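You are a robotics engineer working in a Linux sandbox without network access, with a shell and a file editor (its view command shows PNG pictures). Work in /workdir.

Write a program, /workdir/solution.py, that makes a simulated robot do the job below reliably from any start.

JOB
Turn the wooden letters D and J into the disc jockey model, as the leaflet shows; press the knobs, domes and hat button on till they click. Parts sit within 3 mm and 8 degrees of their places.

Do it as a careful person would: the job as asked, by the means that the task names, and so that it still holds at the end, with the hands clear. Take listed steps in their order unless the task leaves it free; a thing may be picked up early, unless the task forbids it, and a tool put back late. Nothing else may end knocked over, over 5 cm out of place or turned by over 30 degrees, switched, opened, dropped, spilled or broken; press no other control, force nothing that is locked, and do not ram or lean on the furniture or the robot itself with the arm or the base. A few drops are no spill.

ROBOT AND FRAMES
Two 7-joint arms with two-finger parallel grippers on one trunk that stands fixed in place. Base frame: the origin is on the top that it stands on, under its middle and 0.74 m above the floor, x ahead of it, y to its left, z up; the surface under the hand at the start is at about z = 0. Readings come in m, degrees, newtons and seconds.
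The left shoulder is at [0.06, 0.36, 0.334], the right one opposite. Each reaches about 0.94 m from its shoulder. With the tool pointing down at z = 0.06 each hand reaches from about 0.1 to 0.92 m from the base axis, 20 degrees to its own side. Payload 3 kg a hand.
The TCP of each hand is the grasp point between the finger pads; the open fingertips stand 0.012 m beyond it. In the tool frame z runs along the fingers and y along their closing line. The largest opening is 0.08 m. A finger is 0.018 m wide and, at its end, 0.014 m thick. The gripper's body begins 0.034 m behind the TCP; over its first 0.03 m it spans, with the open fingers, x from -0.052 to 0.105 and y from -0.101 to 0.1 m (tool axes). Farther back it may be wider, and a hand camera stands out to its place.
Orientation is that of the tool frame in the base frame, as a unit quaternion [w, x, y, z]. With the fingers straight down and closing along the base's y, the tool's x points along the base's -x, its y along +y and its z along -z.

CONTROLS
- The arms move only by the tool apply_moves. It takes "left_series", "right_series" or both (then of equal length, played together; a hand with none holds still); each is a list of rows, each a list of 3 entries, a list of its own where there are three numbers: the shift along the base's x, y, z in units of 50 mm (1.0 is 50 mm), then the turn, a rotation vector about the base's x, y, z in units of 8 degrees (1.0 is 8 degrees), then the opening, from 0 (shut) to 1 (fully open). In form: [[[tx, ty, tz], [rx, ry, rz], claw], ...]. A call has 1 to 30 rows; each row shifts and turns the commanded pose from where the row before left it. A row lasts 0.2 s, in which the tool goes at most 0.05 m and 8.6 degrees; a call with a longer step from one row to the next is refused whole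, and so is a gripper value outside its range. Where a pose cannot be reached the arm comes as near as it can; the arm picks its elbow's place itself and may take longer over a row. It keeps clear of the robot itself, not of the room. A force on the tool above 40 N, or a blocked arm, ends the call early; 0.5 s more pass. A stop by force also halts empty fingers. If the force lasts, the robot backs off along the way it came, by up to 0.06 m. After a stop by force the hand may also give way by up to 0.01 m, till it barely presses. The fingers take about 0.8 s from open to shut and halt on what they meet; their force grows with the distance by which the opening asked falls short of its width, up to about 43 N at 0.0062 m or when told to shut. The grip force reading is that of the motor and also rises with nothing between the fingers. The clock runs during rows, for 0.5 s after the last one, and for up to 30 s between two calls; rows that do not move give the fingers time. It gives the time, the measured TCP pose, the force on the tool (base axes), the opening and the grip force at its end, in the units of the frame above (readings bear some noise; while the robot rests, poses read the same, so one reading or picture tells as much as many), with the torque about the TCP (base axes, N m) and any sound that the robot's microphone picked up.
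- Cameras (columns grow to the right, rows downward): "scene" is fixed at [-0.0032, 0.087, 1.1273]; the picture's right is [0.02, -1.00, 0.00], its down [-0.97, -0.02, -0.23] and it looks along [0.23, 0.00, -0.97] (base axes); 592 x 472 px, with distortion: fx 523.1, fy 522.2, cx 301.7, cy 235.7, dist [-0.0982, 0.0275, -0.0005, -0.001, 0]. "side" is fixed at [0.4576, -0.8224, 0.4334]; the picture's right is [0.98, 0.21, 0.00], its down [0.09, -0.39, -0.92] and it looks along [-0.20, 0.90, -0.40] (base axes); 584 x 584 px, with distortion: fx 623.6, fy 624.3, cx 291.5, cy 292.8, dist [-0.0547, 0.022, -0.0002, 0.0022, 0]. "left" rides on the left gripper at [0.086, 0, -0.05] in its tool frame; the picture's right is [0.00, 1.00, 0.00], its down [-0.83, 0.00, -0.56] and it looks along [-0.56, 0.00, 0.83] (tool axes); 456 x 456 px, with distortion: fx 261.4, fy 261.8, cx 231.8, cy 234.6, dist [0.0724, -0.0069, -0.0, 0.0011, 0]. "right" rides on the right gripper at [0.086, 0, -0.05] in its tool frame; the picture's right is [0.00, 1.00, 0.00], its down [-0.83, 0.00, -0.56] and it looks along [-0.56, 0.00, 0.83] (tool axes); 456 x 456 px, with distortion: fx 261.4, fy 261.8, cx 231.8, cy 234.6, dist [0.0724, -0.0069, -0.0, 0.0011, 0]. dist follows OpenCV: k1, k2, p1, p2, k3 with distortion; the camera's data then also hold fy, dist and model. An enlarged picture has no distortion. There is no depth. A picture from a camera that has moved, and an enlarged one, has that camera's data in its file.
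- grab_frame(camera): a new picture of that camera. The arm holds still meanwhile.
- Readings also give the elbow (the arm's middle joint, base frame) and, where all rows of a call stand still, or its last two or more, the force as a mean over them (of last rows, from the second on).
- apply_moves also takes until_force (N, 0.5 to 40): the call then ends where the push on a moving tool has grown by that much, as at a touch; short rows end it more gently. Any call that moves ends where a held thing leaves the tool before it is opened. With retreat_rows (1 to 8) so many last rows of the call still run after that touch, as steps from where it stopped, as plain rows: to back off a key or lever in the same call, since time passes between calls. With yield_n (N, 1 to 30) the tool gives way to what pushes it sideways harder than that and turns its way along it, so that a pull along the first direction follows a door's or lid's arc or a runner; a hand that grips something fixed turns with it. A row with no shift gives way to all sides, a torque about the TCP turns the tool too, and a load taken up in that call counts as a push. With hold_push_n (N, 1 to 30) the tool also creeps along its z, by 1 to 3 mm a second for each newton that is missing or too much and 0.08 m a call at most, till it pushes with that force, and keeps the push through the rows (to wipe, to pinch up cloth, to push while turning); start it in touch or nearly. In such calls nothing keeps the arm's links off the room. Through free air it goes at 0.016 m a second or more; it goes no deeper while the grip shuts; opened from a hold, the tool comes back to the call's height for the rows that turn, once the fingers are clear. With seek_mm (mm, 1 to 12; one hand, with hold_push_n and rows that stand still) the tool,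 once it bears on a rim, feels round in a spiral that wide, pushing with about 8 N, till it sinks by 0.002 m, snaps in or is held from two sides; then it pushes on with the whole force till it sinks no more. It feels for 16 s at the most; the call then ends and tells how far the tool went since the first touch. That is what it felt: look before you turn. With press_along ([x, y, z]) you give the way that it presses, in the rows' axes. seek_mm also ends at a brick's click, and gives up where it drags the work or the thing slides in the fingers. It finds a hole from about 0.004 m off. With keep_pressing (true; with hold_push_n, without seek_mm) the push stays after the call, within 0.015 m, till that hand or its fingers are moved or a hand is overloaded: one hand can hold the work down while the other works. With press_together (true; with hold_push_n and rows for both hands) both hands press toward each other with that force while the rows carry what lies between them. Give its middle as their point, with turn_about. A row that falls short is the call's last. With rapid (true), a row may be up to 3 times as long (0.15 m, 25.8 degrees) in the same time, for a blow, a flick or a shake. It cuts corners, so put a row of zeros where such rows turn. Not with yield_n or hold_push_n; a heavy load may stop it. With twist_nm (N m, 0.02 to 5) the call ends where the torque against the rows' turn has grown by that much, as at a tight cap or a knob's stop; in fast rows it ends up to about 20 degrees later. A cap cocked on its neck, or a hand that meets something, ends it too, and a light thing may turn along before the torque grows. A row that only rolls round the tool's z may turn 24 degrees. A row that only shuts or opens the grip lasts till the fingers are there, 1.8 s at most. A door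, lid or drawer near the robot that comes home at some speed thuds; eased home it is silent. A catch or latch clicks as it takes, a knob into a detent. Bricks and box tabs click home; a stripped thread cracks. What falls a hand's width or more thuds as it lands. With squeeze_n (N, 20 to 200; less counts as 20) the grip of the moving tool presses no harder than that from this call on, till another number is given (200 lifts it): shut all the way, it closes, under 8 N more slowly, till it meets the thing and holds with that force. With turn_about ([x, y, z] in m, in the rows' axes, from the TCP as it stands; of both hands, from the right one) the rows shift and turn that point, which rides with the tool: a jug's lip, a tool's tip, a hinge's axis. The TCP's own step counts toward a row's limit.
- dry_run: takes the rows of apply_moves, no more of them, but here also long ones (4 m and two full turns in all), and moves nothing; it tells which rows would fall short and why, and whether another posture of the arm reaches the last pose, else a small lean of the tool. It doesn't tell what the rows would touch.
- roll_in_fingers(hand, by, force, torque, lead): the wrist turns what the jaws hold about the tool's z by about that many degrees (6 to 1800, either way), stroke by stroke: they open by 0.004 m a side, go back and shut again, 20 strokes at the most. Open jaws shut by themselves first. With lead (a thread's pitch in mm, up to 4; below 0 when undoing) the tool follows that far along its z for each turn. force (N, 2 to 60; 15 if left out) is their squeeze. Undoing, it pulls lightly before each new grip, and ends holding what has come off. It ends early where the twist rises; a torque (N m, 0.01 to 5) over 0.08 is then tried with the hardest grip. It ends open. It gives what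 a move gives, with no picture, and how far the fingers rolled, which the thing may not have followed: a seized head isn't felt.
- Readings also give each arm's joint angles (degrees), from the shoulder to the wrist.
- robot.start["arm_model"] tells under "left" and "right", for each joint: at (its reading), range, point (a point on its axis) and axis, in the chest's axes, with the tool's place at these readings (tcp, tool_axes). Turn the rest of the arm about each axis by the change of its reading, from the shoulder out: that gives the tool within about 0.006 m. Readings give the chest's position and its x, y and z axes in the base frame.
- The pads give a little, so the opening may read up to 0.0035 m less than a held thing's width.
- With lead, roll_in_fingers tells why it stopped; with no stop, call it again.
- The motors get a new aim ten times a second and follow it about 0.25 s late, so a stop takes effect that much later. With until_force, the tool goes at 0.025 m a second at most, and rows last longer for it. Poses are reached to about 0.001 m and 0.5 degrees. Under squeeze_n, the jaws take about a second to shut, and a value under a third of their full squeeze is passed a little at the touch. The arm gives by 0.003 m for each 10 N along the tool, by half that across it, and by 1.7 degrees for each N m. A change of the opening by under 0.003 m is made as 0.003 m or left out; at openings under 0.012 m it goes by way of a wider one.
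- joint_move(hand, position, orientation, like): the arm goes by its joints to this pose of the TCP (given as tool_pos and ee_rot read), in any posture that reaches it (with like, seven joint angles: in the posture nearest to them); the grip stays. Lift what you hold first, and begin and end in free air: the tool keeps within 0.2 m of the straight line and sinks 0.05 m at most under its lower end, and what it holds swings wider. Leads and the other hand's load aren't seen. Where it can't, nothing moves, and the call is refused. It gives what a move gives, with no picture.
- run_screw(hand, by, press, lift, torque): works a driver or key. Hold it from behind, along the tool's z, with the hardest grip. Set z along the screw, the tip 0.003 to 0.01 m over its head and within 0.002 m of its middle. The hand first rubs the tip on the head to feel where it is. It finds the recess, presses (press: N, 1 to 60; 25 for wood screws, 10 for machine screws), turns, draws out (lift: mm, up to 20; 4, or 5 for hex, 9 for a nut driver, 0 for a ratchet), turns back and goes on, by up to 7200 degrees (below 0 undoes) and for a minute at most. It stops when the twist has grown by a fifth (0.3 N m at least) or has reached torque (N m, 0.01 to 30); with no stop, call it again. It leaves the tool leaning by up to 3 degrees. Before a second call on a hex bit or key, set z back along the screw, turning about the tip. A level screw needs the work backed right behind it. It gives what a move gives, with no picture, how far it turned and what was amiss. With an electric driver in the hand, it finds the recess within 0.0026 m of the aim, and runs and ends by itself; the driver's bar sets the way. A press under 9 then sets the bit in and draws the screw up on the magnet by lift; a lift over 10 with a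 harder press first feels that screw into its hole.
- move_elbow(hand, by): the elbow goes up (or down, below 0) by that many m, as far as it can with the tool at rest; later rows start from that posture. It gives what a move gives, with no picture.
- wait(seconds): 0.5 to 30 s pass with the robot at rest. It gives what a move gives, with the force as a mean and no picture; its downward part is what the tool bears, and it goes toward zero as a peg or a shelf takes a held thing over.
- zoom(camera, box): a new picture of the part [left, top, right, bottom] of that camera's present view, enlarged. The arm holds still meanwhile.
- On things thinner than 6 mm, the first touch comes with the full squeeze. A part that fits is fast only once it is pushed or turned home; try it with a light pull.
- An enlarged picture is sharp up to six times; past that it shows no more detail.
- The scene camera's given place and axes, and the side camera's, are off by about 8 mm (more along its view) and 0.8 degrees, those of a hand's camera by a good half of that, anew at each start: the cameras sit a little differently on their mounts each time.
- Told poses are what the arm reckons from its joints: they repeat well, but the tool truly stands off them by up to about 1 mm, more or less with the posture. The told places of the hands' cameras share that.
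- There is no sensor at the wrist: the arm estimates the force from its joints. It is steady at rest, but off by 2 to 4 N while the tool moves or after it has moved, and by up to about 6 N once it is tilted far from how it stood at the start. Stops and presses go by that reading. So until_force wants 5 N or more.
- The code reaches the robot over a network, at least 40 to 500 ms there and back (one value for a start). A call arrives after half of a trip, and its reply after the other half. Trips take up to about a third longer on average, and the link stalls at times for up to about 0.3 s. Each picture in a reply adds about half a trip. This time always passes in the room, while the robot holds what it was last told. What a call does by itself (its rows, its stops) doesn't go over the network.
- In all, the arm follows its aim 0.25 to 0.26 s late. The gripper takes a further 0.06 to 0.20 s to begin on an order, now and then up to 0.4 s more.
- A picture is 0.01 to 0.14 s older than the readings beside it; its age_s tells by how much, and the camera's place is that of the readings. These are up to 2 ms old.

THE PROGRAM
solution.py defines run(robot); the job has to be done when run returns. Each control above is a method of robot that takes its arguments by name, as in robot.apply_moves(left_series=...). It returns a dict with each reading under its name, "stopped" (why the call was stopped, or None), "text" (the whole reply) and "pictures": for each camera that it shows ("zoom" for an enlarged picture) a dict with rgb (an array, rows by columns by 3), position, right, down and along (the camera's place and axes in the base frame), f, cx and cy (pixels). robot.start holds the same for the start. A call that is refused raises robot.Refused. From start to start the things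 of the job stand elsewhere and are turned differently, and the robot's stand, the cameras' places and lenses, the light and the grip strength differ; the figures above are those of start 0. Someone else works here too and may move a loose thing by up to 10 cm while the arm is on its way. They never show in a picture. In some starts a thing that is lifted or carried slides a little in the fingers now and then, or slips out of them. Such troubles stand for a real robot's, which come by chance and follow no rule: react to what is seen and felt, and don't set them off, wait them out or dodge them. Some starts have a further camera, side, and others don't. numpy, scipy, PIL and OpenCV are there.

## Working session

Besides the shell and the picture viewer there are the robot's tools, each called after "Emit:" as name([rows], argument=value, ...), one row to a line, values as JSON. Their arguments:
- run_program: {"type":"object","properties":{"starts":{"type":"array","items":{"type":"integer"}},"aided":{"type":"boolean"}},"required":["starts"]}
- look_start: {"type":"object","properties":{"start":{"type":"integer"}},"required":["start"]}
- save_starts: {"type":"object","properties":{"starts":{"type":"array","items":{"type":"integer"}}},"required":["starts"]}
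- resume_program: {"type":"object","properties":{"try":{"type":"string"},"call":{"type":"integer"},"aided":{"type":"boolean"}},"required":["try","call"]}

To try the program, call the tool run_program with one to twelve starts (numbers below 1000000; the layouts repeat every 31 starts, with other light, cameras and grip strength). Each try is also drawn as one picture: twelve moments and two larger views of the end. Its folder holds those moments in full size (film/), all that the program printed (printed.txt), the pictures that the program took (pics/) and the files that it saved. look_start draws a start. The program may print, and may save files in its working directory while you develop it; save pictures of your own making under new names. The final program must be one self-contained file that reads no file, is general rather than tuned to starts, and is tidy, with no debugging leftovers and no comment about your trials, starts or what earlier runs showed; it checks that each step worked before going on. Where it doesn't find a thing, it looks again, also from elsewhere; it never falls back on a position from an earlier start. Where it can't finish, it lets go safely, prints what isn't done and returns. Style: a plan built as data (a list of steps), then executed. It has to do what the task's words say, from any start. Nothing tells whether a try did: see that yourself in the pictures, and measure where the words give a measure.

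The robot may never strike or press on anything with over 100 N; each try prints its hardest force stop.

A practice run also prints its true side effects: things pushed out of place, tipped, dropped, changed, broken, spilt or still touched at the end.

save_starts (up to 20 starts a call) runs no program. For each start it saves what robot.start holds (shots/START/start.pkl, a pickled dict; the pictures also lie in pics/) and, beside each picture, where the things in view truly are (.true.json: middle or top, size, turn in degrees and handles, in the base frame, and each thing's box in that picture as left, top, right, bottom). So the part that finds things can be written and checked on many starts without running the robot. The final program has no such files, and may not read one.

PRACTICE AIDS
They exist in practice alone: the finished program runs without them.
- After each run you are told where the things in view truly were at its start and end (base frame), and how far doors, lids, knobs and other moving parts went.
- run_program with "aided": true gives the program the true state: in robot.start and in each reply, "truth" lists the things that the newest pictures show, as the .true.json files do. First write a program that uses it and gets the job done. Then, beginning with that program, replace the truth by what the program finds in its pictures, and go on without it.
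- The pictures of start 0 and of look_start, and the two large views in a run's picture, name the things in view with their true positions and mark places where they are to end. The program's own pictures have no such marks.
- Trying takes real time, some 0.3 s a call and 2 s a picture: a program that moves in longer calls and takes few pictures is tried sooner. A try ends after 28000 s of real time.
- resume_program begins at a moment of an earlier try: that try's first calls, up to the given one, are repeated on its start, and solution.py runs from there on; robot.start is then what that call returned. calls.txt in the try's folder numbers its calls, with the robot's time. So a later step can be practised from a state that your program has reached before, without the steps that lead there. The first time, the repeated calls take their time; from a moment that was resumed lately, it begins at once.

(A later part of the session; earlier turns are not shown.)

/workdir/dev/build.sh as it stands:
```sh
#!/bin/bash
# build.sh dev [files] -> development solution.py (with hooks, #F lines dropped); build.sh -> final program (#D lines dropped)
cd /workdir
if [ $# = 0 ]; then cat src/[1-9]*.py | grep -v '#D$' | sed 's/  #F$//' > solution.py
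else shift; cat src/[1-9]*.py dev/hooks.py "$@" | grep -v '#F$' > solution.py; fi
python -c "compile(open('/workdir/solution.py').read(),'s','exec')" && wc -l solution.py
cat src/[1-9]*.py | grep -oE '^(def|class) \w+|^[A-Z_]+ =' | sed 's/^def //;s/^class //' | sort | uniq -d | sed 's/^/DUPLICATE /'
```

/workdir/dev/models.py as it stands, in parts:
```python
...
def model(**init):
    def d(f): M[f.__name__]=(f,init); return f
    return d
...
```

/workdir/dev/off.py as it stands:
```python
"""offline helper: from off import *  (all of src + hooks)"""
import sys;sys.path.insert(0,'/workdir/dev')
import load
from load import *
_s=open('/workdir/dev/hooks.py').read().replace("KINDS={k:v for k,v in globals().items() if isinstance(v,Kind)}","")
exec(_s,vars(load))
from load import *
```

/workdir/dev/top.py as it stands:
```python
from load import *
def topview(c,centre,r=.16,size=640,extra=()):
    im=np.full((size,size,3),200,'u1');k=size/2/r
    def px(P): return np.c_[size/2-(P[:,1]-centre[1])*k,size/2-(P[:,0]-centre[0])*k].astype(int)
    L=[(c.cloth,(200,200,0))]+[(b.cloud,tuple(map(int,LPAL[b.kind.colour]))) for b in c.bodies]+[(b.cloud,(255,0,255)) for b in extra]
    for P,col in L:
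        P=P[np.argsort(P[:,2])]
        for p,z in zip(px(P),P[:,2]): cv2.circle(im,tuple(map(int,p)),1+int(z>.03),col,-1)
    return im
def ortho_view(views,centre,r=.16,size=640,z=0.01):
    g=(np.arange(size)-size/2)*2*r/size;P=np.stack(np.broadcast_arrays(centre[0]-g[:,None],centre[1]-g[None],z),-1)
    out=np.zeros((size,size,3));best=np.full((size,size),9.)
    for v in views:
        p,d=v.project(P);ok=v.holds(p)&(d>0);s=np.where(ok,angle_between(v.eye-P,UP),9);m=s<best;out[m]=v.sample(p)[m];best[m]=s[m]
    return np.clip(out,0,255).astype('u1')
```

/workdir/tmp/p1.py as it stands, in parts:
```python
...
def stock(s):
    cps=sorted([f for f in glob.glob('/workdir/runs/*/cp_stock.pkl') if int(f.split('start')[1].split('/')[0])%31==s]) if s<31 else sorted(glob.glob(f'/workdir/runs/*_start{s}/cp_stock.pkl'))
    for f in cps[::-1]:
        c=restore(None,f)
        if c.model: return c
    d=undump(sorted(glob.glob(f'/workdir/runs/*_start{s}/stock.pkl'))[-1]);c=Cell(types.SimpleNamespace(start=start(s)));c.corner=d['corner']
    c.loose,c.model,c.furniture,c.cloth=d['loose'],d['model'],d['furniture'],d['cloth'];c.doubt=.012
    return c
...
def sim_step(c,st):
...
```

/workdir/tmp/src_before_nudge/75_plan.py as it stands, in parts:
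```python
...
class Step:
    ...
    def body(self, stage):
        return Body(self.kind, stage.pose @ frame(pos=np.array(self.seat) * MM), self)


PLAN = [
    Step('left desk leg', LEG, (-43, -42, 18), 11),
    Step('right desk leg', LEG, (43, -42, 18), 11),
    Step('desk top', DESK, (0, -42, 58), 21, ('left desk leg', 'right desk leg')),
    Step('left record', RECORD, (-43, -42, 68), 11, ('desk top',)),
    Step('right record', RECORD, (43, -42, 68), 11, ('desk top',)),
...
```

```bash
cd /workdir; cat src/70_cell.py
```

```text
# ----------------------------------------------------------------------------
# The robot in its room
# ----------------------------------------------------------------------------

LOOK_DIRECTIONS = np.array([turn(2, azimuth * DEG) @ turn(1, slant * DEG) @ UP for slant, azimuths in (
    (5, [0]), (28, range(0, 360, 45)), (48, range(15, 360, 30))) for azimuth in azimuths])
CLOTH_HEIGHT = 0.045
IN_PLACE = (2.8 * MM, 7.5 * DEG)


def flattened(part):
    """The part laid exactly on the face on which it lies as near as can be seen; else as it is."""
    ups = part.kind.rests[:, 2, :3] @ part.pose[:3, :3].T
    up = ups[ups[:, 2].argmax()]
    if angle_between(up, UP) * part.shape.radius > 1.2 * MM:
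        return part
    return part.moved(nudged(np.eye(4), np.r_[0, 0, 0, vector_of(rot_onto(up, UP))], part.centre))


class Cell:
    """The robot and what it knows of its surroundings."""

    def __init__(self, robot):
        self.robot, self.reply = robot, robot.start
        self.rng = np.random.default_rng(1)
        self.hands = [Hand(self, side) for side in ('left', 'right')]
        self.corner, self.doubt = None, 0.03
        self.mounts = [Body(TRUNK, np.eye(4))] + [Body(FOOT, frame(pos=hand.chain.shoulder * [1, 1, 0]))
                                                  for hand in self.hands]
        self.furniture = []  # the leaflet and the boards
        self.model = []      # the stage and the parts that stand on it
        self.loose = []      # the other parts, as far as they are found
        self.cloth = np.zeros((0, 3))
        self.active = self.hands[0]  # the hand that moved last
        self.snaps = 0       # how many clicks were heard
        self.clicked = {}    # for each step, whether its part has clicked
        self.attempts, self.patience = Counter(), 0
        self.stops = Counter()  # for each step, how often its part was put down on the way
        self.vetted = []     # the loose parts that were checked for getting hemmed in by the model
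        self.rescues = 0     # how many of them had to be moved early
        self.setbacks = 0    # since a step was last completed
        self.refusals = 0    # how many of them were lanes that an arm could not enter
        self.doubts = []     # places that need a new look

    def call(self, name, **arguments):
        reply = getattr(self.robot, name)(**arguments)
        self.reply = {**self.reply, **reply}
        self.snaps += any(line.startswith('heard') and ('snap' in line or 'click' in line)
                          for line in reply['text'].splitlines())
        return reply

    # -- keeping track of the work

    def placed(self, step):
        return next((body for body in self.model if body.step is step), None)

    def done(self, step):
        return bool(self.placed(step)) and (not step.clicks or self.clicked.get(step, False))

    def next_step(self):
        names = {body.step.name for body in self.model[1:]}
        return next((step for step in PLAN if not self.done(step) and names.issuperset(step.after)
                     and self.attempts[step] < self.patience), None)

    def missing(self):
        """The kinds of the parts that are not known to be on the model, on the table or in a hand."""
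        known = self.model[1:] + self.loose + [hand.load for hand in self.hands if hand.load]
        return list((Counter(step.kind for step in PLAN) - Counter(body.kind for body in known)).elements())

    def note_setback(self, look_again):
        self.setbacks += 1
        if self.active.lane:
            self.active.shunned.append(self.active.lane.pose)
        if look_again and self.model:
            self.cast_doubt(self.active.pose[:3, 3])

    def cast_doubt(self, point):
        self.doubts.append(np.r_[np.clip(point[:2], np.maximum(self.corner[:2] - TABLE, [0.1, -9]), self.corner[:2]), 0])

    def forget_setbacks(self):
        self.setbacks = self.refusals = 0
        for hand in self.hands:
            hand.lane, hand.shunned = None, []

    @property
    def whim(self):
        """How much chance has a say in a choice, so that a new attempt differs from the last."""
        return min(0.1 * self.setbacks, 0.5)

    @property
    def berth(self):
        """How much further off the feet to plan, after the controller has turned a lane down."""
        return 4 * MM * (self.refusals % 3)

    @property
    def least_share(self):
        """How much of a thing's outline a picture has to show; less once it was looked for again and again."""
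        return max(0.66 - 0.05 * self.setbacks, 0.4)

    # -- the lie of things

    @property
    def bodies(self):
        return self.mounts + self.furniture + self.model + self.loose

    @contextmanager
    def supposing(self, model, loose):
        actual, self.model, self.loose = (self.model, self.loose), model, loose
        try:
            yield
        finally:
            self.model, self.loose = actual

    def near(self, point, distance=0.2, without=()):
        return [body for body in self.bodies
                if body not in without and norm(body.centre - point) < body.shape.radius + distance]

    def space(self, hand, other_q=None, more=(), without=()):
        other = hand.other
        pose = other.pose if other_q is None else other.chain.tool(other_q)
        riding = other.riding_balls()
        balls = np.vstack([other.balls(other_q), np.c_[carry(pose, riding[:, :3]), riding[:, 3]]])
        balls[:len(BALLS), 3] += 0.015 * (BALL_LINK > 2)
        balls = np.vstack([balls] + [arm.chain.keep_out + [0, 0, 0, self.berth] for arm in self.hands])
        bodies = [body for body in self.bodies if body not in without] + list(more)
        return Space(bodies, self.cloth, self.corner - self.doubt, balls)

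    def floor_under(self, points):
        """The height of the table, a board or the stage under each point."""
        floor = np.zeros(points.shape[:-1])
        for body in self.furniture + self.model[:1]:
            corners = body.shape.corners[:8]
            over = box_distance(carry(inverse(body.pose), points)[..., :2], corners.min(0)[:2], corners.max(0)[:2]) < 0
            floor = np.maximum(floor, over * corners[:, 2].max())
        return floor

    def on_table(self, points, margin):
        inward = (self.corner - points)[..., :2]
        return np.all((inward > margin) & (inward < TABLE - margin), -1)

    def settled(self, part):
        """The pose of a part as it would lie: flat on a face and on its floor, if it is all but so."""
        pose = part.pose
        if part.kind.turns == ROUND:
            pose = pose @ frame(turn(2, np.arctan2(pose[2, 0], -pose[2, 1])))
        part = flattened(Body(part.kind, pose))
        sinks = np.min(part.cloud[:, 2] - self.floor_under(part.cloud))
        return shifted(part.pose, -sinks * UP) if abs(sinks) < 2.5 * MM else part.pose

    def free_spots(self, part, count=3):
        """Places with a level floor and room round them, where a part can be put down; the best first."""
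        spots = np.array(list(itertools.product(np.arange(0.16, self.corner[0] - 0.12, 0.02), np.arange(-0.5, 0.51, 0.02), [0])))
        ring = turn(2, np.arange(12) * 30 * DEG) @ X
        floors = self.floor_under(spots[:, None] + np.vstack([ring * part.shape.radius * share for share in (0.5, 1.2)]))
        spots = (spots + floors[:, :1] * UP)[(np.ptp(floors, axis=1) == 0) & self.on_table(spots, 0.14)]
        points = np.vstack([self.cloth] + [body.cloud for body in self.bodies if body is not part])
        room = cKDTree(points[points[:, 2] > 0.008, :2]).query(spots[:, :2])[0]
        merit = np.minimum(room, 0.12) - 0.3 * np.abs(spots[:, 0] - 0.38) - 0.08 * np.abs(spots[:, 1])
        merit = np.where(room > part.shape.radius + 0.02, merit + self.rng.normal(0, 0.1 * self.whim, len(merit)), -np.inf)
        for _ in range(count):
            if np.isfinite(merit.max()):
                yield spots[merit.argmax()]
                merit[norm(spots - spots[merit.argmax()]) < 0.1] = -np.inf

    def move_model(self, motion, pivot):
        for body in self.model:
            body.move(level(motion, pivot))

    def hands_for(self, point):
        """The hands, the better placed first."""
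        return sorted(self.hands, key=lambda hand: norm(hand.chain.shoulder - point) + 0.1 * hand.parked - bool(hand.load))

    # -- taking pictures

    def first_look(self):
        views = [View(self.call('zoom', camera=name, box=[0, 0, *picture['rgb'].shape[1::-1]])['pictures']['zoom'],
                      Camera()) for name, picture in self.robot.start['pictures'].items()]
        self.corner = find_corner(views)
        self.furniture = [Body(LEAFLET, frame(pos=self.corner + LEAFLET_FROM_CORNER))]

    def overview(self, hand, eye, target):
        """Pictures of the table from about a given place."""
        offsets = np.array([(0, 0, 0), (-0.06, 0, 0.03), (0, -0.07 * np.sign(eye[1]), 0), (0, 0, 0.08)])
        options = [camera_poses(target, [unit(eye + offset - target)], [norm(eye + offset - target)], (22, 32))[0]
                   for offset in offsets]
        hand.other.park()
        if hand.go_to_any(np.concatenate(options), np.repeat([0, 0.6, 0.6, 0.8], len(options[0]))) is None:
            return []
        return hand.tiles(2)

    def survey(self):
        views, jitter = [], 0.04 * bool(self.model or self.setbacks)
        middle = self.corner[1] - TABLE[1] / 2
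        for hand, side in zip(self.hands, (1, -1)):
            for x, y in ((0.2, 0.16), (0.46, 0.16), (0.5, 0.47), (0.26, 0.5)):
                eye = np.array([x, middle + side * y, 0.42]) + self.rng.uniform(-jitter, jitter, 3)
                views += self.overview(hand, eye, np.array([0.18 + 0.45 * x, eye[1] - 0.02 * side, 0]))
        return views

    def go_look(self, points, earlier, hands=None, without=(), distances=(0.19, 0.25)):
        """Brings a camera to where it sees points from another side than the earlier views; gives its hand, or None."""
        centre = (points.min(0) + points.max(0)) / 2
        others = self.near(centre, without=without)
        samples = points[spread_out(points, 12)] + 0.004 * UP
        costs = [4 * np.mean(nearest_depth(others, eye, samples - eye) < 0.97) for eye in centre + 0.22 * LOOK_DIRECTIONS]
        for view in earlier:
            closeness = np.minimum(1, (0.25 / norm(view.eye - centre)) ** 2)
            costs += 3 * closeness * np.exp(-(angle_between(LOOK_DIRECTIONS, view.eye - centre) / (45 * DEG)) ** 2)
        poses, which, distance = camera_poses(centre, LOOK_DIRECTIONS, distances, (12, 28))
        high = carry(poses, np.vstack([box_corners(HAND_BOXES), 0.012 * Z + np.outer([1, -1], 0.055 * Y)]))
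        high = high[..., 2].min(1) > TRAVEL_HEIGHT
        for hand in hands or self.hands_for(centre):
            hand.other.park()
            if hand.go_to_any(poses[high], (np.array(costs)[which] + 4 * distance)[high]) is not None:
                return hand

    def look(self, points, earlier, count, **options):
        """Up to count close pictures of points."""
        views = []
        for _ in range(count):
            hand = self.go_look(points, earlier + views, **options)
            if hand:
                views.append(hand.zoom_on(points, 0.022))
        return views

    # -- finding things

    def sights(self, views, points, without=()):
        """The views that show some of the points, read for paints."""
        views = [view for view in views if view.holds(view.project(points)[0]).mean() > 0.25]
        sights = [Sight(view, self.near(points.mean(0), 0.3, without), self.corner) for view in views]
        return [sight for sight in sights if np.mean(sight.labels_at(points) != UNSEEN) > 0.25]

    def learn_from(self, body, views):
        """Improves the mount of each camera that has seen a body from three sides."""
        for hand in self.hands:
            own = [(view, [body]) for view in views if view.camera is hand.camera]
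            if len(own) > 2:
                fit = fit_edges(own, self.near(body.centre, without=[body]), spread(3, 5), (2.5, 1.5, 0.8, 0.8),
                                wobble=1.0, blur=0.3, learn=True)
                if fit.share > 0.7:
                    hand.camera.correction, hand.camera.covariance = fit.lesson

    def examine(self, blob, views, keen):
        """The missing part that a blob is, if any; takes further views where it is in doubt."""
        sights = []
        for looks, most_rivalry in ((0, 0.8), (2, 0.9), (2, 0.93), (2, 1)):
            views += self.look(blob.points, [sight.view for sight in sights], looks)
            sights = self.sights(views, blob.points)
            blobs = find_blobs(sights, np.maximum(blob.points.min(0) - 0.008, [-9, -9, 0]), blob.points.max(0) + 0.008,
                               0.0025)
            blob = next((new for new in blobs if new.colour == blob.colour), None)
            kinds = [kind for kind in dict.fromkeys(self.missing()) if blob and blob.may_be(kind)]
            if not kinds:
                return None
            findings = search(kinds, blob, sights, self.near(blob.centre), self.rng)
            if findings: say('   examine', desc(findings[0].body), 'views %d share %.2f colour %.2f rival %.2f' % (len(sights), findings[0].fit.share, findings[0].colour, rivalry(findings)))  #D
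            if findings and findings[0].convincing and len(sights) > 2 and rivalry(findings) <= most_rivalry:
                break
            if not (findings and findings[0].fit.share > 0.55 or keen and most_rivalry < 0.93):
                return None
        if findings[0].plausible:
            self.learn_from(findings[0].body, [sight.view for sight in sights])
            return findings[0].body

    def identify(self, views, middle, reach):
        """Adds the missing parts that lie within reach of a place to the loose ones."""
        views, top = list(views), max(0.08, max(body.cloud[:, 2].max() for body in self.model) + 0.04)
        low = np.maximum(middle - reach, [0, self.corner[1] - TABLE[1], 0])
        high = np.r_[np.minimum(middle + reach, self.corner)[:2], top]
        blobs = find_blobs([Sight(view, self.bodies, self.corner) for view in views], low, high, 0.004)
        cloths = [blob.points for blob in blobs if blob.volume > 0.0008 and blob.colour < WHITE]
        if cloths and not len(self.cloth):
            self.cloth = cloths[0][cloths[0][:, 2] < CLOTH_HEIGHT]
        supports = cKDTree(np.vstack([body.cloud for body in self.model]))
        blobs = [blob for blob in blobs if blob.points[:, 2].min() < 0.05 or supports.query(blob.points)[0].min() < 0.015]
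        blobs.sort(key=lambda blob: (blob.points[:, 2].min() > 0.02, blob.colour))
        for keen, blob in itertools.product((False, True), blobs):
            while any(map(blob.may_be, self.missing())) and (body := self.examine(blob, views, keen)):
                goals = [step.body(self.model[0]) for step in PLAN if step.kind is body.kind and not self.placed(step)]
                goals = [goal for goal in goals if alike(body.kind, body.pose, goal.pose, *IN_PLACE)]
                self.model += goals
                self.loose += [] if goals else [body]

    @property
    def table_middle(self):
        return self.corner - np.r_[TABLE / 2, 0]

    def model_on(self, slab_pose, views):
        """The stage near a slab, turned as its pegs and what stands on them show, and how well it fits the views."""
        views = [view for view in views if view.holds(view.project(carry(slab_pose, STAGE.shape.cloud))[0]).mean() > 0.2]
        model, options = self.model or [Body(STAGE, np.eye(4))], [(0, None)]
        for half_turn, offset in itertools.product((0, np.pi) if views else (), 11 * MM * np.array([0 * X, X, -X, Y, -Y])):
            stage = Body(STAGE, slab_pose @ frame(turn(2, half_turn), offset))
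            stage = stage.moved(fit_edges([(view, [stage]) for view in views], (), spread((8, 8, 0.3), (0.05, 0.05, 2)),
                                          (9, 6, 3, 1.5), 400, 0.5, 0.3).motion)
            parts = [part.moved(stage.pose @ inverse(model[0].pose)) for part in model[1:]]
            fit = fit_edges([(view, [Body(STAGE_PEGS, stage.pose)] + parts) for view in views], (),
                            spread((1, 1, 0.3), (0.05, 0.05, 0.3)), (2, 1), 200, 0.5, 0.3)
            options.append((fit.share, [stage] + parts))
        return max(options, key=lambda option: option[0])

    def find_stage(self, views):
        slabs, options = [], []
        while len(slabs) < 4 and not any(share > 0.6 for share, _ in options):
            slabs.append(find_slab(views, STAGE, self.table_middle, 0.45, range(0, 180, 2), slabs, 0.05))
            options.append(self.model_on(slabs[-1].pose, views))
            say('   stage', desc(slabs[-1]), 'share %.2f' % options[-1][0])  #D
        share, model = max(options, key=lambda option: option[0])
        if share > 0.5:
            self.model, self.vetted = model, []

    def find_furniture(self, views):
        def refined(body, shift, angle, reaches):
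            prior = spread((shift, shift, 0.1), (0.01, 0.01, angle))
            return body.moved(fit_edges([(view, [body]) for view in views], (), prior, reaches, 400, 0.5, 0.5).motion)

        self.corner, self.doubt = find_corner(views, self.corner, (0.04, 0.04)), 0.012
        leaflet = refined(Body(LEAFLET, frame(pos=self.corner + LEAFLET_FROM_CORNER)), 15, 3, (20, 12, 6, 3, 2))
        self.find_stage(views)
        left, right = (find_slab(views, BOARD, self.table_middle + side * 0.3 * Y, 0.25, range(-20, 21), self.model[:1], 0.19)
                       for side in (1, -1))
        self.furniture = [leaflet, refined(left, 4, 1, (4, 3, 2)), Body(PEG_BOARD, refined(right, 4, 1, (4, 3, 2)).pose)]

    # -- looking again

    def verify(self, part, views):
        """Whether a part of the model sits in its place; takes further views where in doubt, and strikes it off if not."""
        views, others = list(views), self.near(part.centre, without=[part])
        for looks in (0, 2, 2):
            views += self.look(part.cloud, views, looks, without=[part])
            sights = self.sights(views, part.cloud, [part])
            if not sights:
                continue
            turned = look_alikes(part)[2:3] if part.kind.turns == 1 else []
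            findings = [weigh(body, sights, others, spread((1.2, 1.2, 3), 4)) for body in [part] + turned]
            best = findings[0]
            say('   verify', part.step.name, diff(part.pose, best.body.pose), 'views %d share %.2f of %.0f colour %.2f rival %.2f' % (len(sights), best.fit.share, best.fit.support[:, 1].sum(), best.colour, rivalry(findings)))  #D
            keep(sights[-1].view, [best.body], others)  #D
            if (best.convincing and best.fit.evidence > 15 and rivalry(findings) < 0.9
                    and alike(part.kind, best.body.pose, part.pose, *IN_PLACE)):
                return True
        if not sights or (best.plausible and rivalry(findings) < 1.1
                          and alike(part.kind, best.body.pose, part.pose, *np.multiply(IN_PLACE, 1.3))):
            return True
        self.model.remove(part)
        return False

    def model_fit(self, views):
        return fit_edges([(view, self.model) for view in views], self.loose, spread((5, 5, 1), (0.1, 0.1, 2)),
                         (8, 5, 3, 1.5, 0.8), 120, 0.6, 0.2)

    def check_model(self, views):
        """Follows the stage if it was moved, and checks the parts on it from the top down."""
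        views = [view for view in views if view.holds(view.project(self.model[0].cloud)[0]).mean() > 0.1]
        fit = self.model_fit(views) if views else None
        if fit is None or fit.support[:, 1].sum() < 300:
            return
        say('   model', diff(self.model[0].pose, fit.motion @ self.model[0].pose), 'share %.2f of %.0f' % (fit.share, fit.support[:, 1].sum()))  #D
        if fit.share > 0.5:
            self.move_model(fit.motion, self.model[0].centre)
        else:
            views = self.look_over(self.model[0].centre, 0.25)
            self.find_stage(views)
        for part in self.model[:0:-1]:
            if not any(part.step.name in other.step.after for other in self.model[1:]):
                self.verify(part, views)

    def check_loose(self, views):
        """Forgets the loose parts that the views don't show where they were."""
        for part in list(self.loose):
            sights = self.sights(views, part.cloud, [part])
            if len(sights) > 1:
                finding = weigh(part, sights, self.near(part.centre, without=[part]))
                if not (finding.plausible and alike(part.kind, finding.body.pose, part.pose, 4 * MM, 10 * DEG)):
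                    say('   forget', desc(part), 'share %.2f colour %.2f' % (finding.fit.share, finding.colour), diff(part.pose, finding.body.pose))  #D
                    self.loose.remove(part)

    def look_over(self, place, reach):
        """Pictures from three sides of all that lies within reach of a place."""
        ring = place * [1, 1, 0] + turn(2, np.arange(12) * 30 * DEG) @ (reach * X) + 0.02 * UP
        return self.look(ring, [], 3, distances=(0.32, 0.38))

    def review(self, place):
        """Looks again at what lies round a place, and further afield if a part has gone."""
        say('review', place.round(3))  #D
        views = self.look_over(place, 0.16)
        if self.model[0].shape.depth(carry(inverse(self.model[0].pose), place[None]))[0] < 0.06:
            self.check_model(views)
        self.check_loose(views)
        self.identify(views, place, 0.2)
        if self.missing():
            self.review_table()

    def review_table(self):
        say('review table', [KNAME[k] for k in self.missing()])  #D
        views = self.survey()
        self.check_model(views)
        self.check_loose(views)
        self.identify(views, self.table_middle, TABLE[1] / 2)

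    def inspect(self):
        """Looks the whole model over, and for any part that has left it."""
        points, count = np.vstack([body.cloud for body in self.model]), len(self.model)
        self.check_model(self.look(points, [], 3, without=self.model, distances=(0.32, 0.38)))
        if len(self.model) < count:
            self.review(self.model[0].centre * [1, 1, 0])
```

```bash
cd /workdir; dev/build.sh dev; cat tmp/p7.py; cat tmp/p1.py; cat tmp/p9.py
```

```text
3161 solution.py
"""p7.py 'L:step:x,y' plan for the part nearest x,y at the time of that step"""
import sys;sys.path.insert(0,'/workdir/tmp')
from p1 import *
def setup(a):
    s,name,xy=a.split(':');c=stock(int(s));st=next(s for s in PLAN if s.name==name);p=np.array(eval(xy))*MM
    part=min(c.loose,key=lambda b:norm(b.centre[:2]-p)+(b.kind is not st.kind));c.loose.remove(part);upto(c,name)
    c.loose.append(part);c.loose=[b for b in c.loose if b is part or b.kind is not st.kind];return c,st,part
if __name__=='__main__':
  for a in sys.argv[1:]:
    c,st,part=setup(a);c.rescues=9;print(a,sim_step(c,st)[0],flush=True)
import sys;sys.path.insert(0,'/workdir/dev')
from off import *
def lean(p): return np.arccos(np.clip(-p[2,2],-1,1))/DEG
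def stock(s):
    cps=sorted([f for f in glob.glob('/workdir/runs/*/cp_stock.pkl') if int(f.split('start')[1].split('/')[0])%31==s]) if s<31 else sorted(glob.glob(f'/workdir/runs/*_start{s}/cp_stock.pkl'))
    for f in cps[::-1]:
        c=restore(None,f)
        if c.model: return c
    d=undump(sorted(glob.glob(f'/workdir/runs/*_start{s}/stock.pkl'))[-1]);c=Cell(types.SimpleNamespace(start=start(s)));c.corner=d['corner']
    c.loose,c.model,c.furniture,c.cloth=d['loose'],d['model'],d['furniture'],d['cloth'];c.doubt=.012
    return c
def show(m): return 'none' if not m.lanes else '%s %.1f w%.0f %s'%(m.hand.side[0],m.cost,m.lanes[0].width/MM,'/'.join('%.0f'%lean(l.pose) for l in m.lanes))
def toppled(b):
    ups=b.kind.rests[:,2,:3]@b.pose[:3,:3].T;up=ups[ups[:,2].argmax()];c=carry(b.pose,b.kind.middle);fl=CELL[0].floor_under(c[None])[0]
    return Body(b.kind,shifted(b.kind.standing(rot_onto(up,UP)@b.pose[:3,:3]),[c[0],c[1],fl]))
def upto(c,name):
    for st in PLAN:
        if st.name==name: return st
        P=[b for b in c.loose if b.kind is st.kind]
        if P: c.loose.remove(P[0])
        c.model.append(st.body(c.model[0]))
def sim_step(c,st):
    t0=time.time();txt='';bad=False
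    for k in range(8):
        P=[b for b in c.loose if b.kind is st.kind]
        if not P: return 'MISSING',True
        c.attempts[st]=k
        try: r=plan_rescue(c,st);m=r or plan_fetch(c,st,P)
        except Setback: txt+=' NONE '+desc(P[0]);c.loose.remove(P[0]);bad=True;break
        if r: txt+=' | RESCUE'
        c.loose.remove(m.part);sl=m.lanes[0].slide
        if sl.any():
            bad=True;txt+=' | NUDGE %s %s %s'%(desc(m.part),show(m),(sl/MM).round());c.loose.append(m.part.moved(frame(pos=.85*sl)));continue
        txt+=' | '+desc(m.part)+' '+show(m);bad|=m.cost>3.5 or not m.target.final
        if m.target.final: break
        c.stops[st]+=m.part.kind is st.kind
        c.loose.append(toppled(m.lanes[1].part))
    return txt.replace(KNAME[st.kind][:7],'')+' %.0fs'%(time.time()-t0),bad
if __name__=='__main__':
  for a in sys.argv[1:]:
    s=int(a);c=stock(s);T0=time.time();out=[]
    for st in PLAN:
        txt,bad=sim_step(c,st)
        if bad: out.append('  %s%s'%(st.name,txt))
        c.model.append(st.body(c.model[0]))
    print('layout',s,'%.0fs'%(time.time()-T0));print('\n'.join(out),flush=True)
"""p9.py 'L:step:x,y' [early]: list slides"""
import sys;sys.path.insert(0,'/workdir/tmp')
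from p7 import *
c,st,part=setup(sys.argv[1])
if len(sys.argv)>2: c.model=c.model[:1]
lying=Body(part.kind,c.settled(part))
for slide in itertools.islice(free_slides(c,part),20):
    g=pushes(lying,slide);t=time.time();o=[]
    for h in c.hands:
        s=Site(h,part,lying.pose[None],g,False,slide=slide);n0=np.isfinite(s.costs).sum()
        cost,l=best_lanes([s],np.inf,600,.2);o.append('%s n%d left%d hand-ok%d cost %.1f'%(h.side[0],n0,np.isfinite(s.costs).sum(),len(s.lanes),cost))
    print((slide/MM).round(),len(g.poses),o,[s.hand.side for s in takings_of(c,part,shift=slide)],'%.0fs'%(time.time()-t),flush=True)
```

```bash
cd /workdir; (timeout 500 python tmp/p7.py '70:left record:197,341' '43:reaching arm:215,-330' > tmp/o1.txt 2>&1 &) ; timeout 500 python tmp/p7.py '44:shirt:177,-280' '51:rear knob:76,233' > tmp/o2.txt 2>&1; sleep 20; cat tmp/o1.txt tmp/o2.txt
```

```text
70:left record:197,341  NONE (196,340,5.0)y31^3 50s
44:shirt:177,-280  | (177,-280,11.8)y-94^90 l 9.0 w48 45/45 | (264,343,18.0)y-60^90 l 1.8 w72 45/45 53s
51:rear knob:76,233  | NUDGE (76,233,7.0)y121 l 4.1 w72 45 [ 42. -42.   0.] | (112,197,7.0)y121 r 1.3 w14 15/15 59s
```

```bash
cd /workdir; cat tmp/o1.txt; cat tmp/t4.py; cat src/25_kit.py | sed -n 1,200p
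```

```text
70:left record:197,341  NONE (196,340,5.0)y31^3 50s
"""t4.py 'L:x,y' ... photo (if stock.pkl) and top view"""
import sys;sys.path.insert(0,'dev');sys.path.insert(0,'tmp')
from top import *
import p1
ims=[];tops=[]
for a in sys.argv[1:]:
    s,xy=a.split(':');c=p1.stock(int(s));p=np.r_[np.array(eval(xy))*MM,0]
    f=sorted(glob.glob(f'runs/*_start{s}/stock.pkl'))
    ims.append(ortho_view(undump(f[-1])['views'],p,size=400) if f else np.zeros((400,400,3),'u1'));tops.append(topview(c,p,size=400))
mont(ims+tops,'tmp/a.png',len(ims))

# ----------------------------------------------------------------------------
# The kit. A part's frame lies in the mouth of its socket, with z up and -y to the front.
# ----------------------------------------------------------------------------

ROUND = 24
X, Y, Z = np.eye(3)
STAGE_TOP = 18


@dataclass(eq=False)
class Kind:
    """A sort of thing: its look, how many turns about z leave it the same, and where fingers can pinch it."""
    pieces: list
    turns: int = 1
    pinches: list = ()  # (closing axis, width, places), in millimetres
    label: str = None   # the colour of a small mark that gives it away

    @cached_property
    def shape(self):
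        return Shape(self.pieces)

    @cached_property
    def volume(self):
        return sum(ConvexHull(points * MM).volume for colour, points in self.pieces if colour == self.pieces[0][0])

    @property
    def colour(self):
        return COLOUR_INDEX[self.pieces[0][0]]

    @property
    def symmetries(self):
        return frame(turn(2, np.arange(self.turns) * 2 * np.pi / self.turns))

    @cached_property
    def middle(self):
        """The centre of its weight."""
        grid = self.shape.low + np.ptp(self.shape.corners, axis=0) * (np.argwhere(np.ones((15, 15, 15))) + 0.5) / 15
        return grid[self.shape.depth(grid) < 0].mean(0)

    def standing(self, rot):
        """The pose in which it touches a level top when turned so, with its weight over the origin."""
        corners = (self.shape.corners - self.middle) @ rot.T
        return frame(rot, -corners[:, 2].min() * UP - rot @ self.middle)

    @cached_property
    def rests(self):
        """The poses in which it lies firmly on a level top; the most upright first."""
        found = []
        for x, y, z, _ in sorted(ConvexHull(self.shape.corners - self.middle).equations, key=lambda face: -face[3]):
            rot = rot_onto((0, np.hypot(x, y), z) if self.turns == ROUND else (x, y, z), -UP)
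            if all(rot[2] @ other[2, :3] < np.cos(8 * DEG) for other in found):
                pose = self.standing(rot)
                corners, height = carry(pose, self.shape.corners), carry(pose, self.middle)[2]
                foot = corners[corners[:, 2] < 0.35 * MM, :2]
                if len(foot) > 2 and ConvexHull(foot, qhull_options='QJ').equations[:, 2].max() < -0.12 * height:
                    found.append(pose)
        return np.array(sorted(found, key=lambda pose: -pose[2, 2]))

    def tipped(self, rest):
        """Poses tipped a little out of a rest, from which it drops back into it."""
        for axis in (X, -X, Y, -Y):
            poses = [self.standing(rot_of(axis * angle * DEG) @ rest[:3, :3]) for angle in (15, 22, 25)]
            if np.all(np.diff(carry(np.array(poses), self.middle)[:, 2]) > 0):
                yield poses[0]


@dataclass(eq=False)
class Body:
    kind: Kind
    pose: np.ndarray
    step: object = None  # the step of the plan that has put it in its place

    @property
    def shape(self):
        return self.kind.shape

    @cached_property
    def centre(self):
        return carry(self.pose, self.shape.centre)

    @property
    def cloud(self):
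        return carry(self.pose, self.shape.cloud)

    def moved(self, by):
        return Body(self.kind, by @ self.pose, self.step)

    def move(self, by):
        self.pose, self.centre = by @ self.pose, carry(by, self.centre)


def painted(colour, *pieces):
    return [(colour, piece) for piece in pieces]


def both_sides(piece, by=(0, 0, 0)):
    return [(piece + by) * [side, 1, 1] for side in (1, -1)]


def round_socket(radius):
    return painted('hole', patch(radius + 1.1, 0, -1))


def slot(width, depth):
    return painted('hole', slab(width + 2.2, depth + 2.2, (-0.03, 0)))


def round_rod(start, end, shares, degrees):
    """Pinches on a rod of 10 mm, at shares of its length and turned round it by so many degrees."""
    way = np.subtract(end, start)
    ring = rot_of(np.outer(np.array(degrees) * DEG, unit(way))) @ unit(np.cross(way, UP))
    return [(axis, 10, start + np.outer(shares, way)) for axis in ring]


def cone(radius, z, rim, dot):
    return [(colour, upright(patch(r, 0, layer) + (0, z, 0), -20))
            for colour, r, layer in (('grey', radius, 1), ('black', radius - rim, 2), ('grey', dot, 3))]


def letter_j():
    bend = np.linspace(180, 270, 7)
    outer = [(-23, 27)] + arc((-9, 14), 14, bend) + arc((9, 14), 14, bend + 90) + [(23, 45)]
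    inner = [(-11, 27)] + arc((-6, 18), 5, bend) + arc((6, 18), 5, bend + 90) + [(11, 45)]
    return band(outer, inner, 20) + [block((-14, 23), (-10, 10), (45, 54))]


def letter_d():
    bend = np.linspace(0, 180, 17)
    outer, inner = arc((0, 8.8), (26, 25.9), bend), arc((0, 10), (14.1, 15.1), bend)
    return band(outer, inner, 20) + [prism([(-26, 0), (26, 0), outer[0], inner[0], inner[-1], outer[-1]], 20)]


def headband():
    outer = [(34, -42)] + arc((0, -25.7), (34, 34.3), np.linspace(0, 77, 9))
    inner = [(28.5, -42)] + arc((0, -25.7), (28.5, 28.7), np.linspace(0, 75, 9))
    cup = lathe([(11, 28.5), (13, 30.5), (13, 37.5), (10, 40.5)], 24)[:, ::-1] - 50 * Z
    return [half for piece in band(outer, inner, 12) + [cup] for half in both_sides(piece)]


def toy_arm(path):
    return (painted('green', slab(16, 18, (0, 13))) + painted('wood', *limb(path, 5), ball(path[-1], 6))
            + slot(7, 7))


REACHING_PATH = [(-3.4, -11.2, 6), (-14, -26, 6), (-15.2, -48, 6)]
RAISED_PATH = [(10.9, 0, 7), (22.8, 0, 9.7), (24.9, 0, 12.4), (24, 0, 38)]

STAGE_PEGS = Kind(painted('wood', *both_sides(peg(3, STAGE_TOP, 11, 1), (43, -42, 0)),
                          *(tenon(18, 8, STAGE_TOP, 10.2, 1.1) + (x, y, 0) for x, y in ((-96, 30), (0, 24), (96, 30)))))
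STAGE = Kind(painted('wood', slab(250, 160, (0, STAGE_TOP))) + STAGE_PEGS.pieces)
LEG = Kind(painted('white', lathe([(12, 0), (12, 40)])) + painted('wood', peg(3, 40, 21, 1.2)) + round_socket(3),
           ROUND, [(X, 24, [(0, 0, z) for z in (30, 20, 10)])])
DESK = Kind(painted('yellow', slab(136, 54, (0, 10))) + painted('wood', tenon(8, 18, 10, 7, 1.2))
            + painted('hole', *both_sides(patch(3.25, 10), 43 * X), *both_sides(patch(4.2, 0, -1), 43 * X)),
            2, [(Y, 54, [(x, 0, 6) for x in (0, 20, 45)]), (Z, 10, [(58, 0, 5), (20, 18, 5), (20, -18, 5)])])
RECORD = Kind(painted('black', lathe([(21, 0), (21, 9)], 48)) + painted('yellow', patch(8.1, 9))
              + painted('black', patch(4.5, 9, 2)), ROUND, [(X, 42, [(0, 0, 6)]), (Z, 9, [(14, 0, 4.5)])], 'yellow')
MIXER = Kind(painted('purple', slab(28, 48, (0, 14)))
             + painted('wood', *(peg(2.5, 14, 7, 1) + y * Y for y in (-13, 13))) + slot(8, 18),
             2, [(Y, 48, [(0, 0, 7)]), (X, 28, [(0, 0, 7), (0, 14, 7)])])
KNOB = Kind(painted('orange', lathe([(7, 0), (7, 13.5), (5.5, 15)])) + round_socket(2.5),
            ROUND, [(X, 14, [(0, 0, 9), (0, 0, 5)])])
TROUSERS = Kind(painted('blue', slab(38, 24, (0, 46))) + painted('wood', tenon(18, 8, 46, 10, 1.2)) + slot(18, 8)
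                + painted('white', *(shoe for y in (-12, 12) for shoe in both_sides(upright(np.vstack(
                    [patch(3, 0) + (x, 4, 0) for x in (4.5, 15)]), y)))),
                2, [(X, 38, [(0, 0, z) for z in (36, 23, 10)]),
                    (Y, 24, [(x, 0, z) for x in (0, 10) for z in (36, 23, 10)]), (Z, 56, [(0, 0, 28)])])
SHIRT = Kind(painted('green', prism([(19, 0), (36, 17), (36, 24), (-36, 24), (-36, 17), (-19, 0)], 24),
                     slab(35, 24, (24, 39)))
             + painted('wood', tenon(14, 8, 39, 9, 1.1), *both_sides(tenon(7, 7, 24, 10, 1.1), 27 * X)) + slot(18, 8),
             2, [(Y, 24, [(0, 0, 30), (0, 0, 19), (0, 0, 8), (22, 0, 16)]), (X, 72, [(0, 0, 20.5)]),
                 (Z, 48, [(0, 0, 24)])])
REACHING_ARM = Kind(toy_arm(REACHING_PATH), 1, [(X, 16, [(0, 1, 7)]), (Z, 13, [(0, 1, 6.5)])]
                    + round_rod(*REACHING_PATH[:2], [0.45], (0, 15, -15))
                    + round_rod(*REACHING_PATH[1:], [0.45], (0, 15, -15, 30, -30, 68, -72, 90)))
RAISED_ARM = Kind(toy_arm(RAISED_PATH), 1, [(Y, 18, [(0, 0, 7), (3, 0, 7)]), (Z, 13, [(-2, 0, 6.5)]), (X, 38, [(11, 0, 10)])]
                  + round_rod(*RAISED_PATH[2:], (0.5, 0.63), (0, 79, 101, 90, 60, 120, 30, 150)))
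HEAD = Kind(painted('orange', *letter_j()) + painted('wood', tenon(14, 8, 54, 7, 1.2)) + slot(14, 8), 1,
            [(Y, 20, [(0, 0, 49), (16, 0, 47), (17, 0, 30), (0, 0, 7), (-16, 0, 17)]), (X, 46, [(0, 0, 20)]),
             (X, 12, [(17, 0, 33)]), (Z, 61, [(0, 0, 30.5)])])
HAT = Kind(painted('red', *letter_d()) + painted('wood', tenon(7, 7, 34, 9, 1), peg(2.5, 43, 7, 1)) + slot(14, 8), 2,
           [(Y, 20, [(0, 0, 29), (18, 0, 16), (0, 0, 5)]), (X, 52, [(0, 0, 5)])])
HEADPHONES = Kind(painted('teal', slab(18, 16, (0, 8.7)), *headband()) + painted('hole', slab(7.6, 7.6, (-0.03, 8.73))),
                  2, [(Y, 16, [(0, 0, 4.5)]), (X, 68, [(0, 0, -28)]), (Y, 12, [(22, 0, -3.5), (31, 0, -26)]),
                      (X, 5.5, [(31.2, 0, -27)]),
                      (unit(X + Z), 6, [(22, 0, -3.5)]), (X, 12, [(34.5, 0, -50)]), (Y, 26, [(34, 0, -50)])])
BUTTON = Kind(painted('white', lathe([(7.5, 0), (7.5, 11.5), (6, 13)])) + round_socket(2.5),
              ROUND, [(X, 15, [(0, 0, 7)])])
SPEAKER = Kind(painted('black', slab(44, 40, (0, 62))) + painted('wood', peg(3, 62, 8, 1.2)) + slot(18, 8)
               + cone(16.1, 21, 2.3, 4.9) + cone(7.8, 47, 1.1, 2.4),
               1, [(axis, width, [(0, 0, z) for z in (50, 31, 12)]) for axis, width in ((X, 44), (Y, 40))])
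DOME = Kind(painted('pink', lathe([(12, 0), (12, 13.4), (10.8, 18.5), (9, 21.2), (6.1, 24)]))
            + round_socket(3), ROUND, [(X, 24, [(0, 0, 8)])])

FINGER = Kind(painted('black', block((-8.8, 8.8), (0, 9.5), (-5.8, 9.5)))
              + painted('white', block((-8.8, 8.8), (9.5, 14.4), (-5.8, 9.5)), np.vstack(
                  [block((-8.4, 8.4), (8.2, 15.8), (-5.8,)), block((-12.2, 12.2), (20.5, 28.5), (-30,))])))
```

```bash
cd /workdir; cat tmp/o1.txt; timeout 200 python tmp/t4.py 70:197,341 43:215,-330 44:177,-280 51:76,233
```

```text
70:left record:197,341  NONE (196,340,5.0)y31^3 50s
```

View /workdir/tmp/a.png

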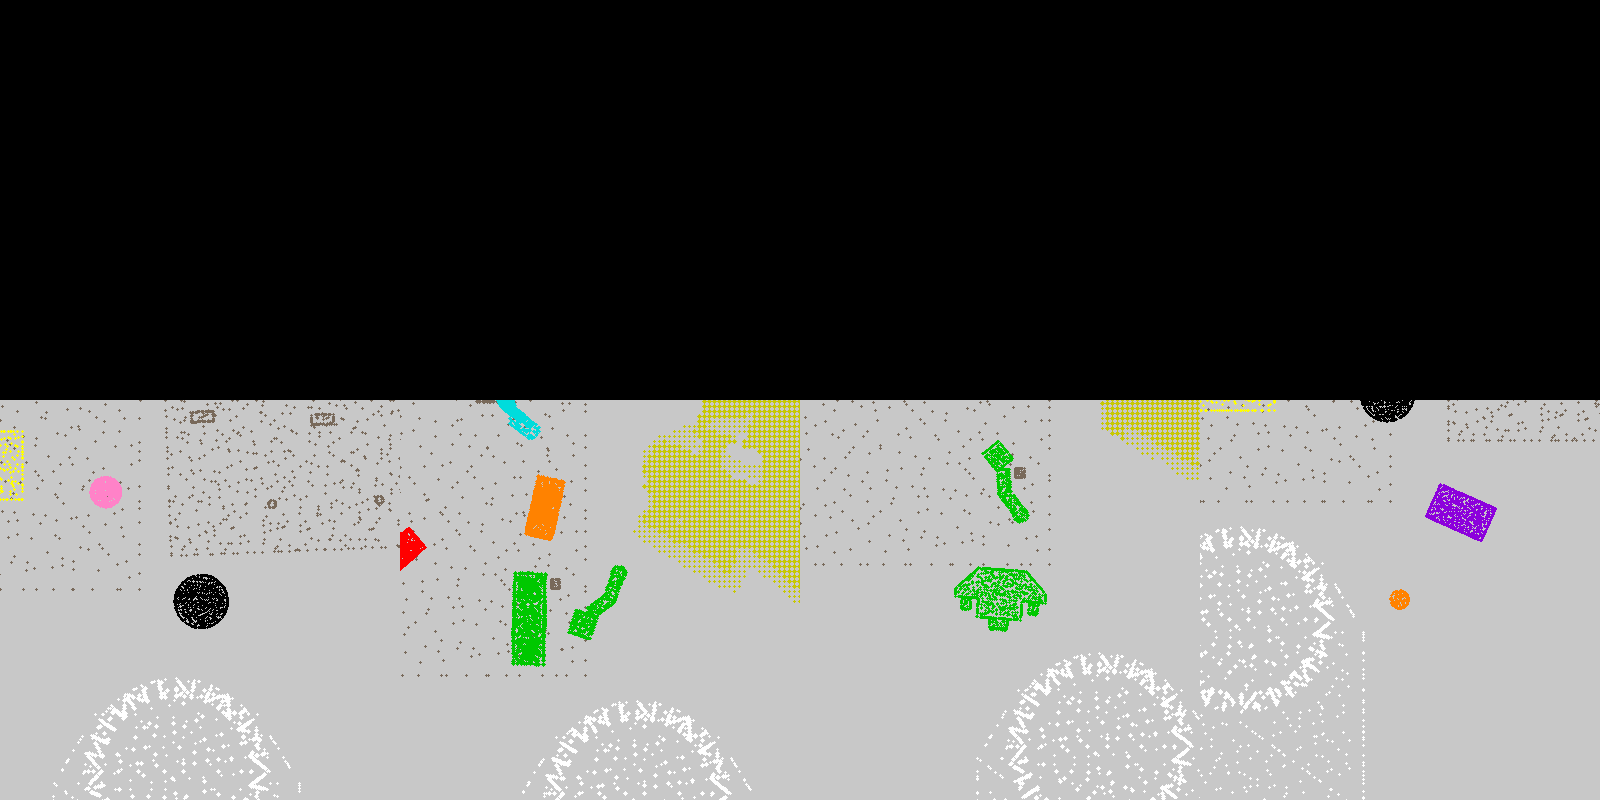

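```bash
cd /workdir; ps aux | grep p7 | head -3; cat tmp/o1.txt; cat > tmp/p10.py <<'E'
"""p10.py L n : first n steps, all printed"""
import sys;sys.path.insert(0,'/workdir/tmp')
from p1 import *
c=stock(int(sys.argv[1]))
for st in PLAN[:int(sys.argv[2])]:
    txt,bad=sim_step(c,st);print(st.name,txt,flush=True);c.model.append(st.body(c.model[0]))
E
timeout 400 python tmp/p10.py 70 4; cat tmp/o1.txt
```

```text
agent    22871  0.0  0.0   7696  3272 ?        S    18:13   0:00 timeout 500 python tmp/p7.py 70:left record:197,341 43:reaching arm:215,-330
agent    22936  0.0  0.0   4320  2644 ?        S    18:16   0:00 grep p7
70:left record:197,341  NONE (196,340,5.0)y31^3 50s
left desk leg  | RESCUE | NUDGE RECORD(196,340,5.0)y31^3 r 5.2 w72 33 [ -0. -75.   0.] | RESCUE | RECORD(196,276,5.0)y31^3 r 5.3 w42 15/15 | (371,539,37.0)y176 l 1.3 w24 30/30 73s
right desk leg  | (400,686,30.7)y-33 l 1.4 w24 15/15 1s
desk top  | (305,551,14.4)y90 l 3.2 w54 15/15 4s
left record  | (580,-240,4.5)y90 r 1.4 w42 0/0 4s
70:left record:197,341  NONE (196,340,5.0)y31^3 50s
43:reaching arm:215,-330  | NUDGE (215,-329,10.7)y71^14 l 4.8 w72 15 [-15. -26.   0.] | NUDGE (202,-351,10.7)y71^14 l 5.2 w72 33 [  8. -29.   0.] | NUDGE (208,-376,10.7)y71^14 l 5.3 w72 21 [21. 21.  0.] NONE (227,-358,10.7)y71^14 144s
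```

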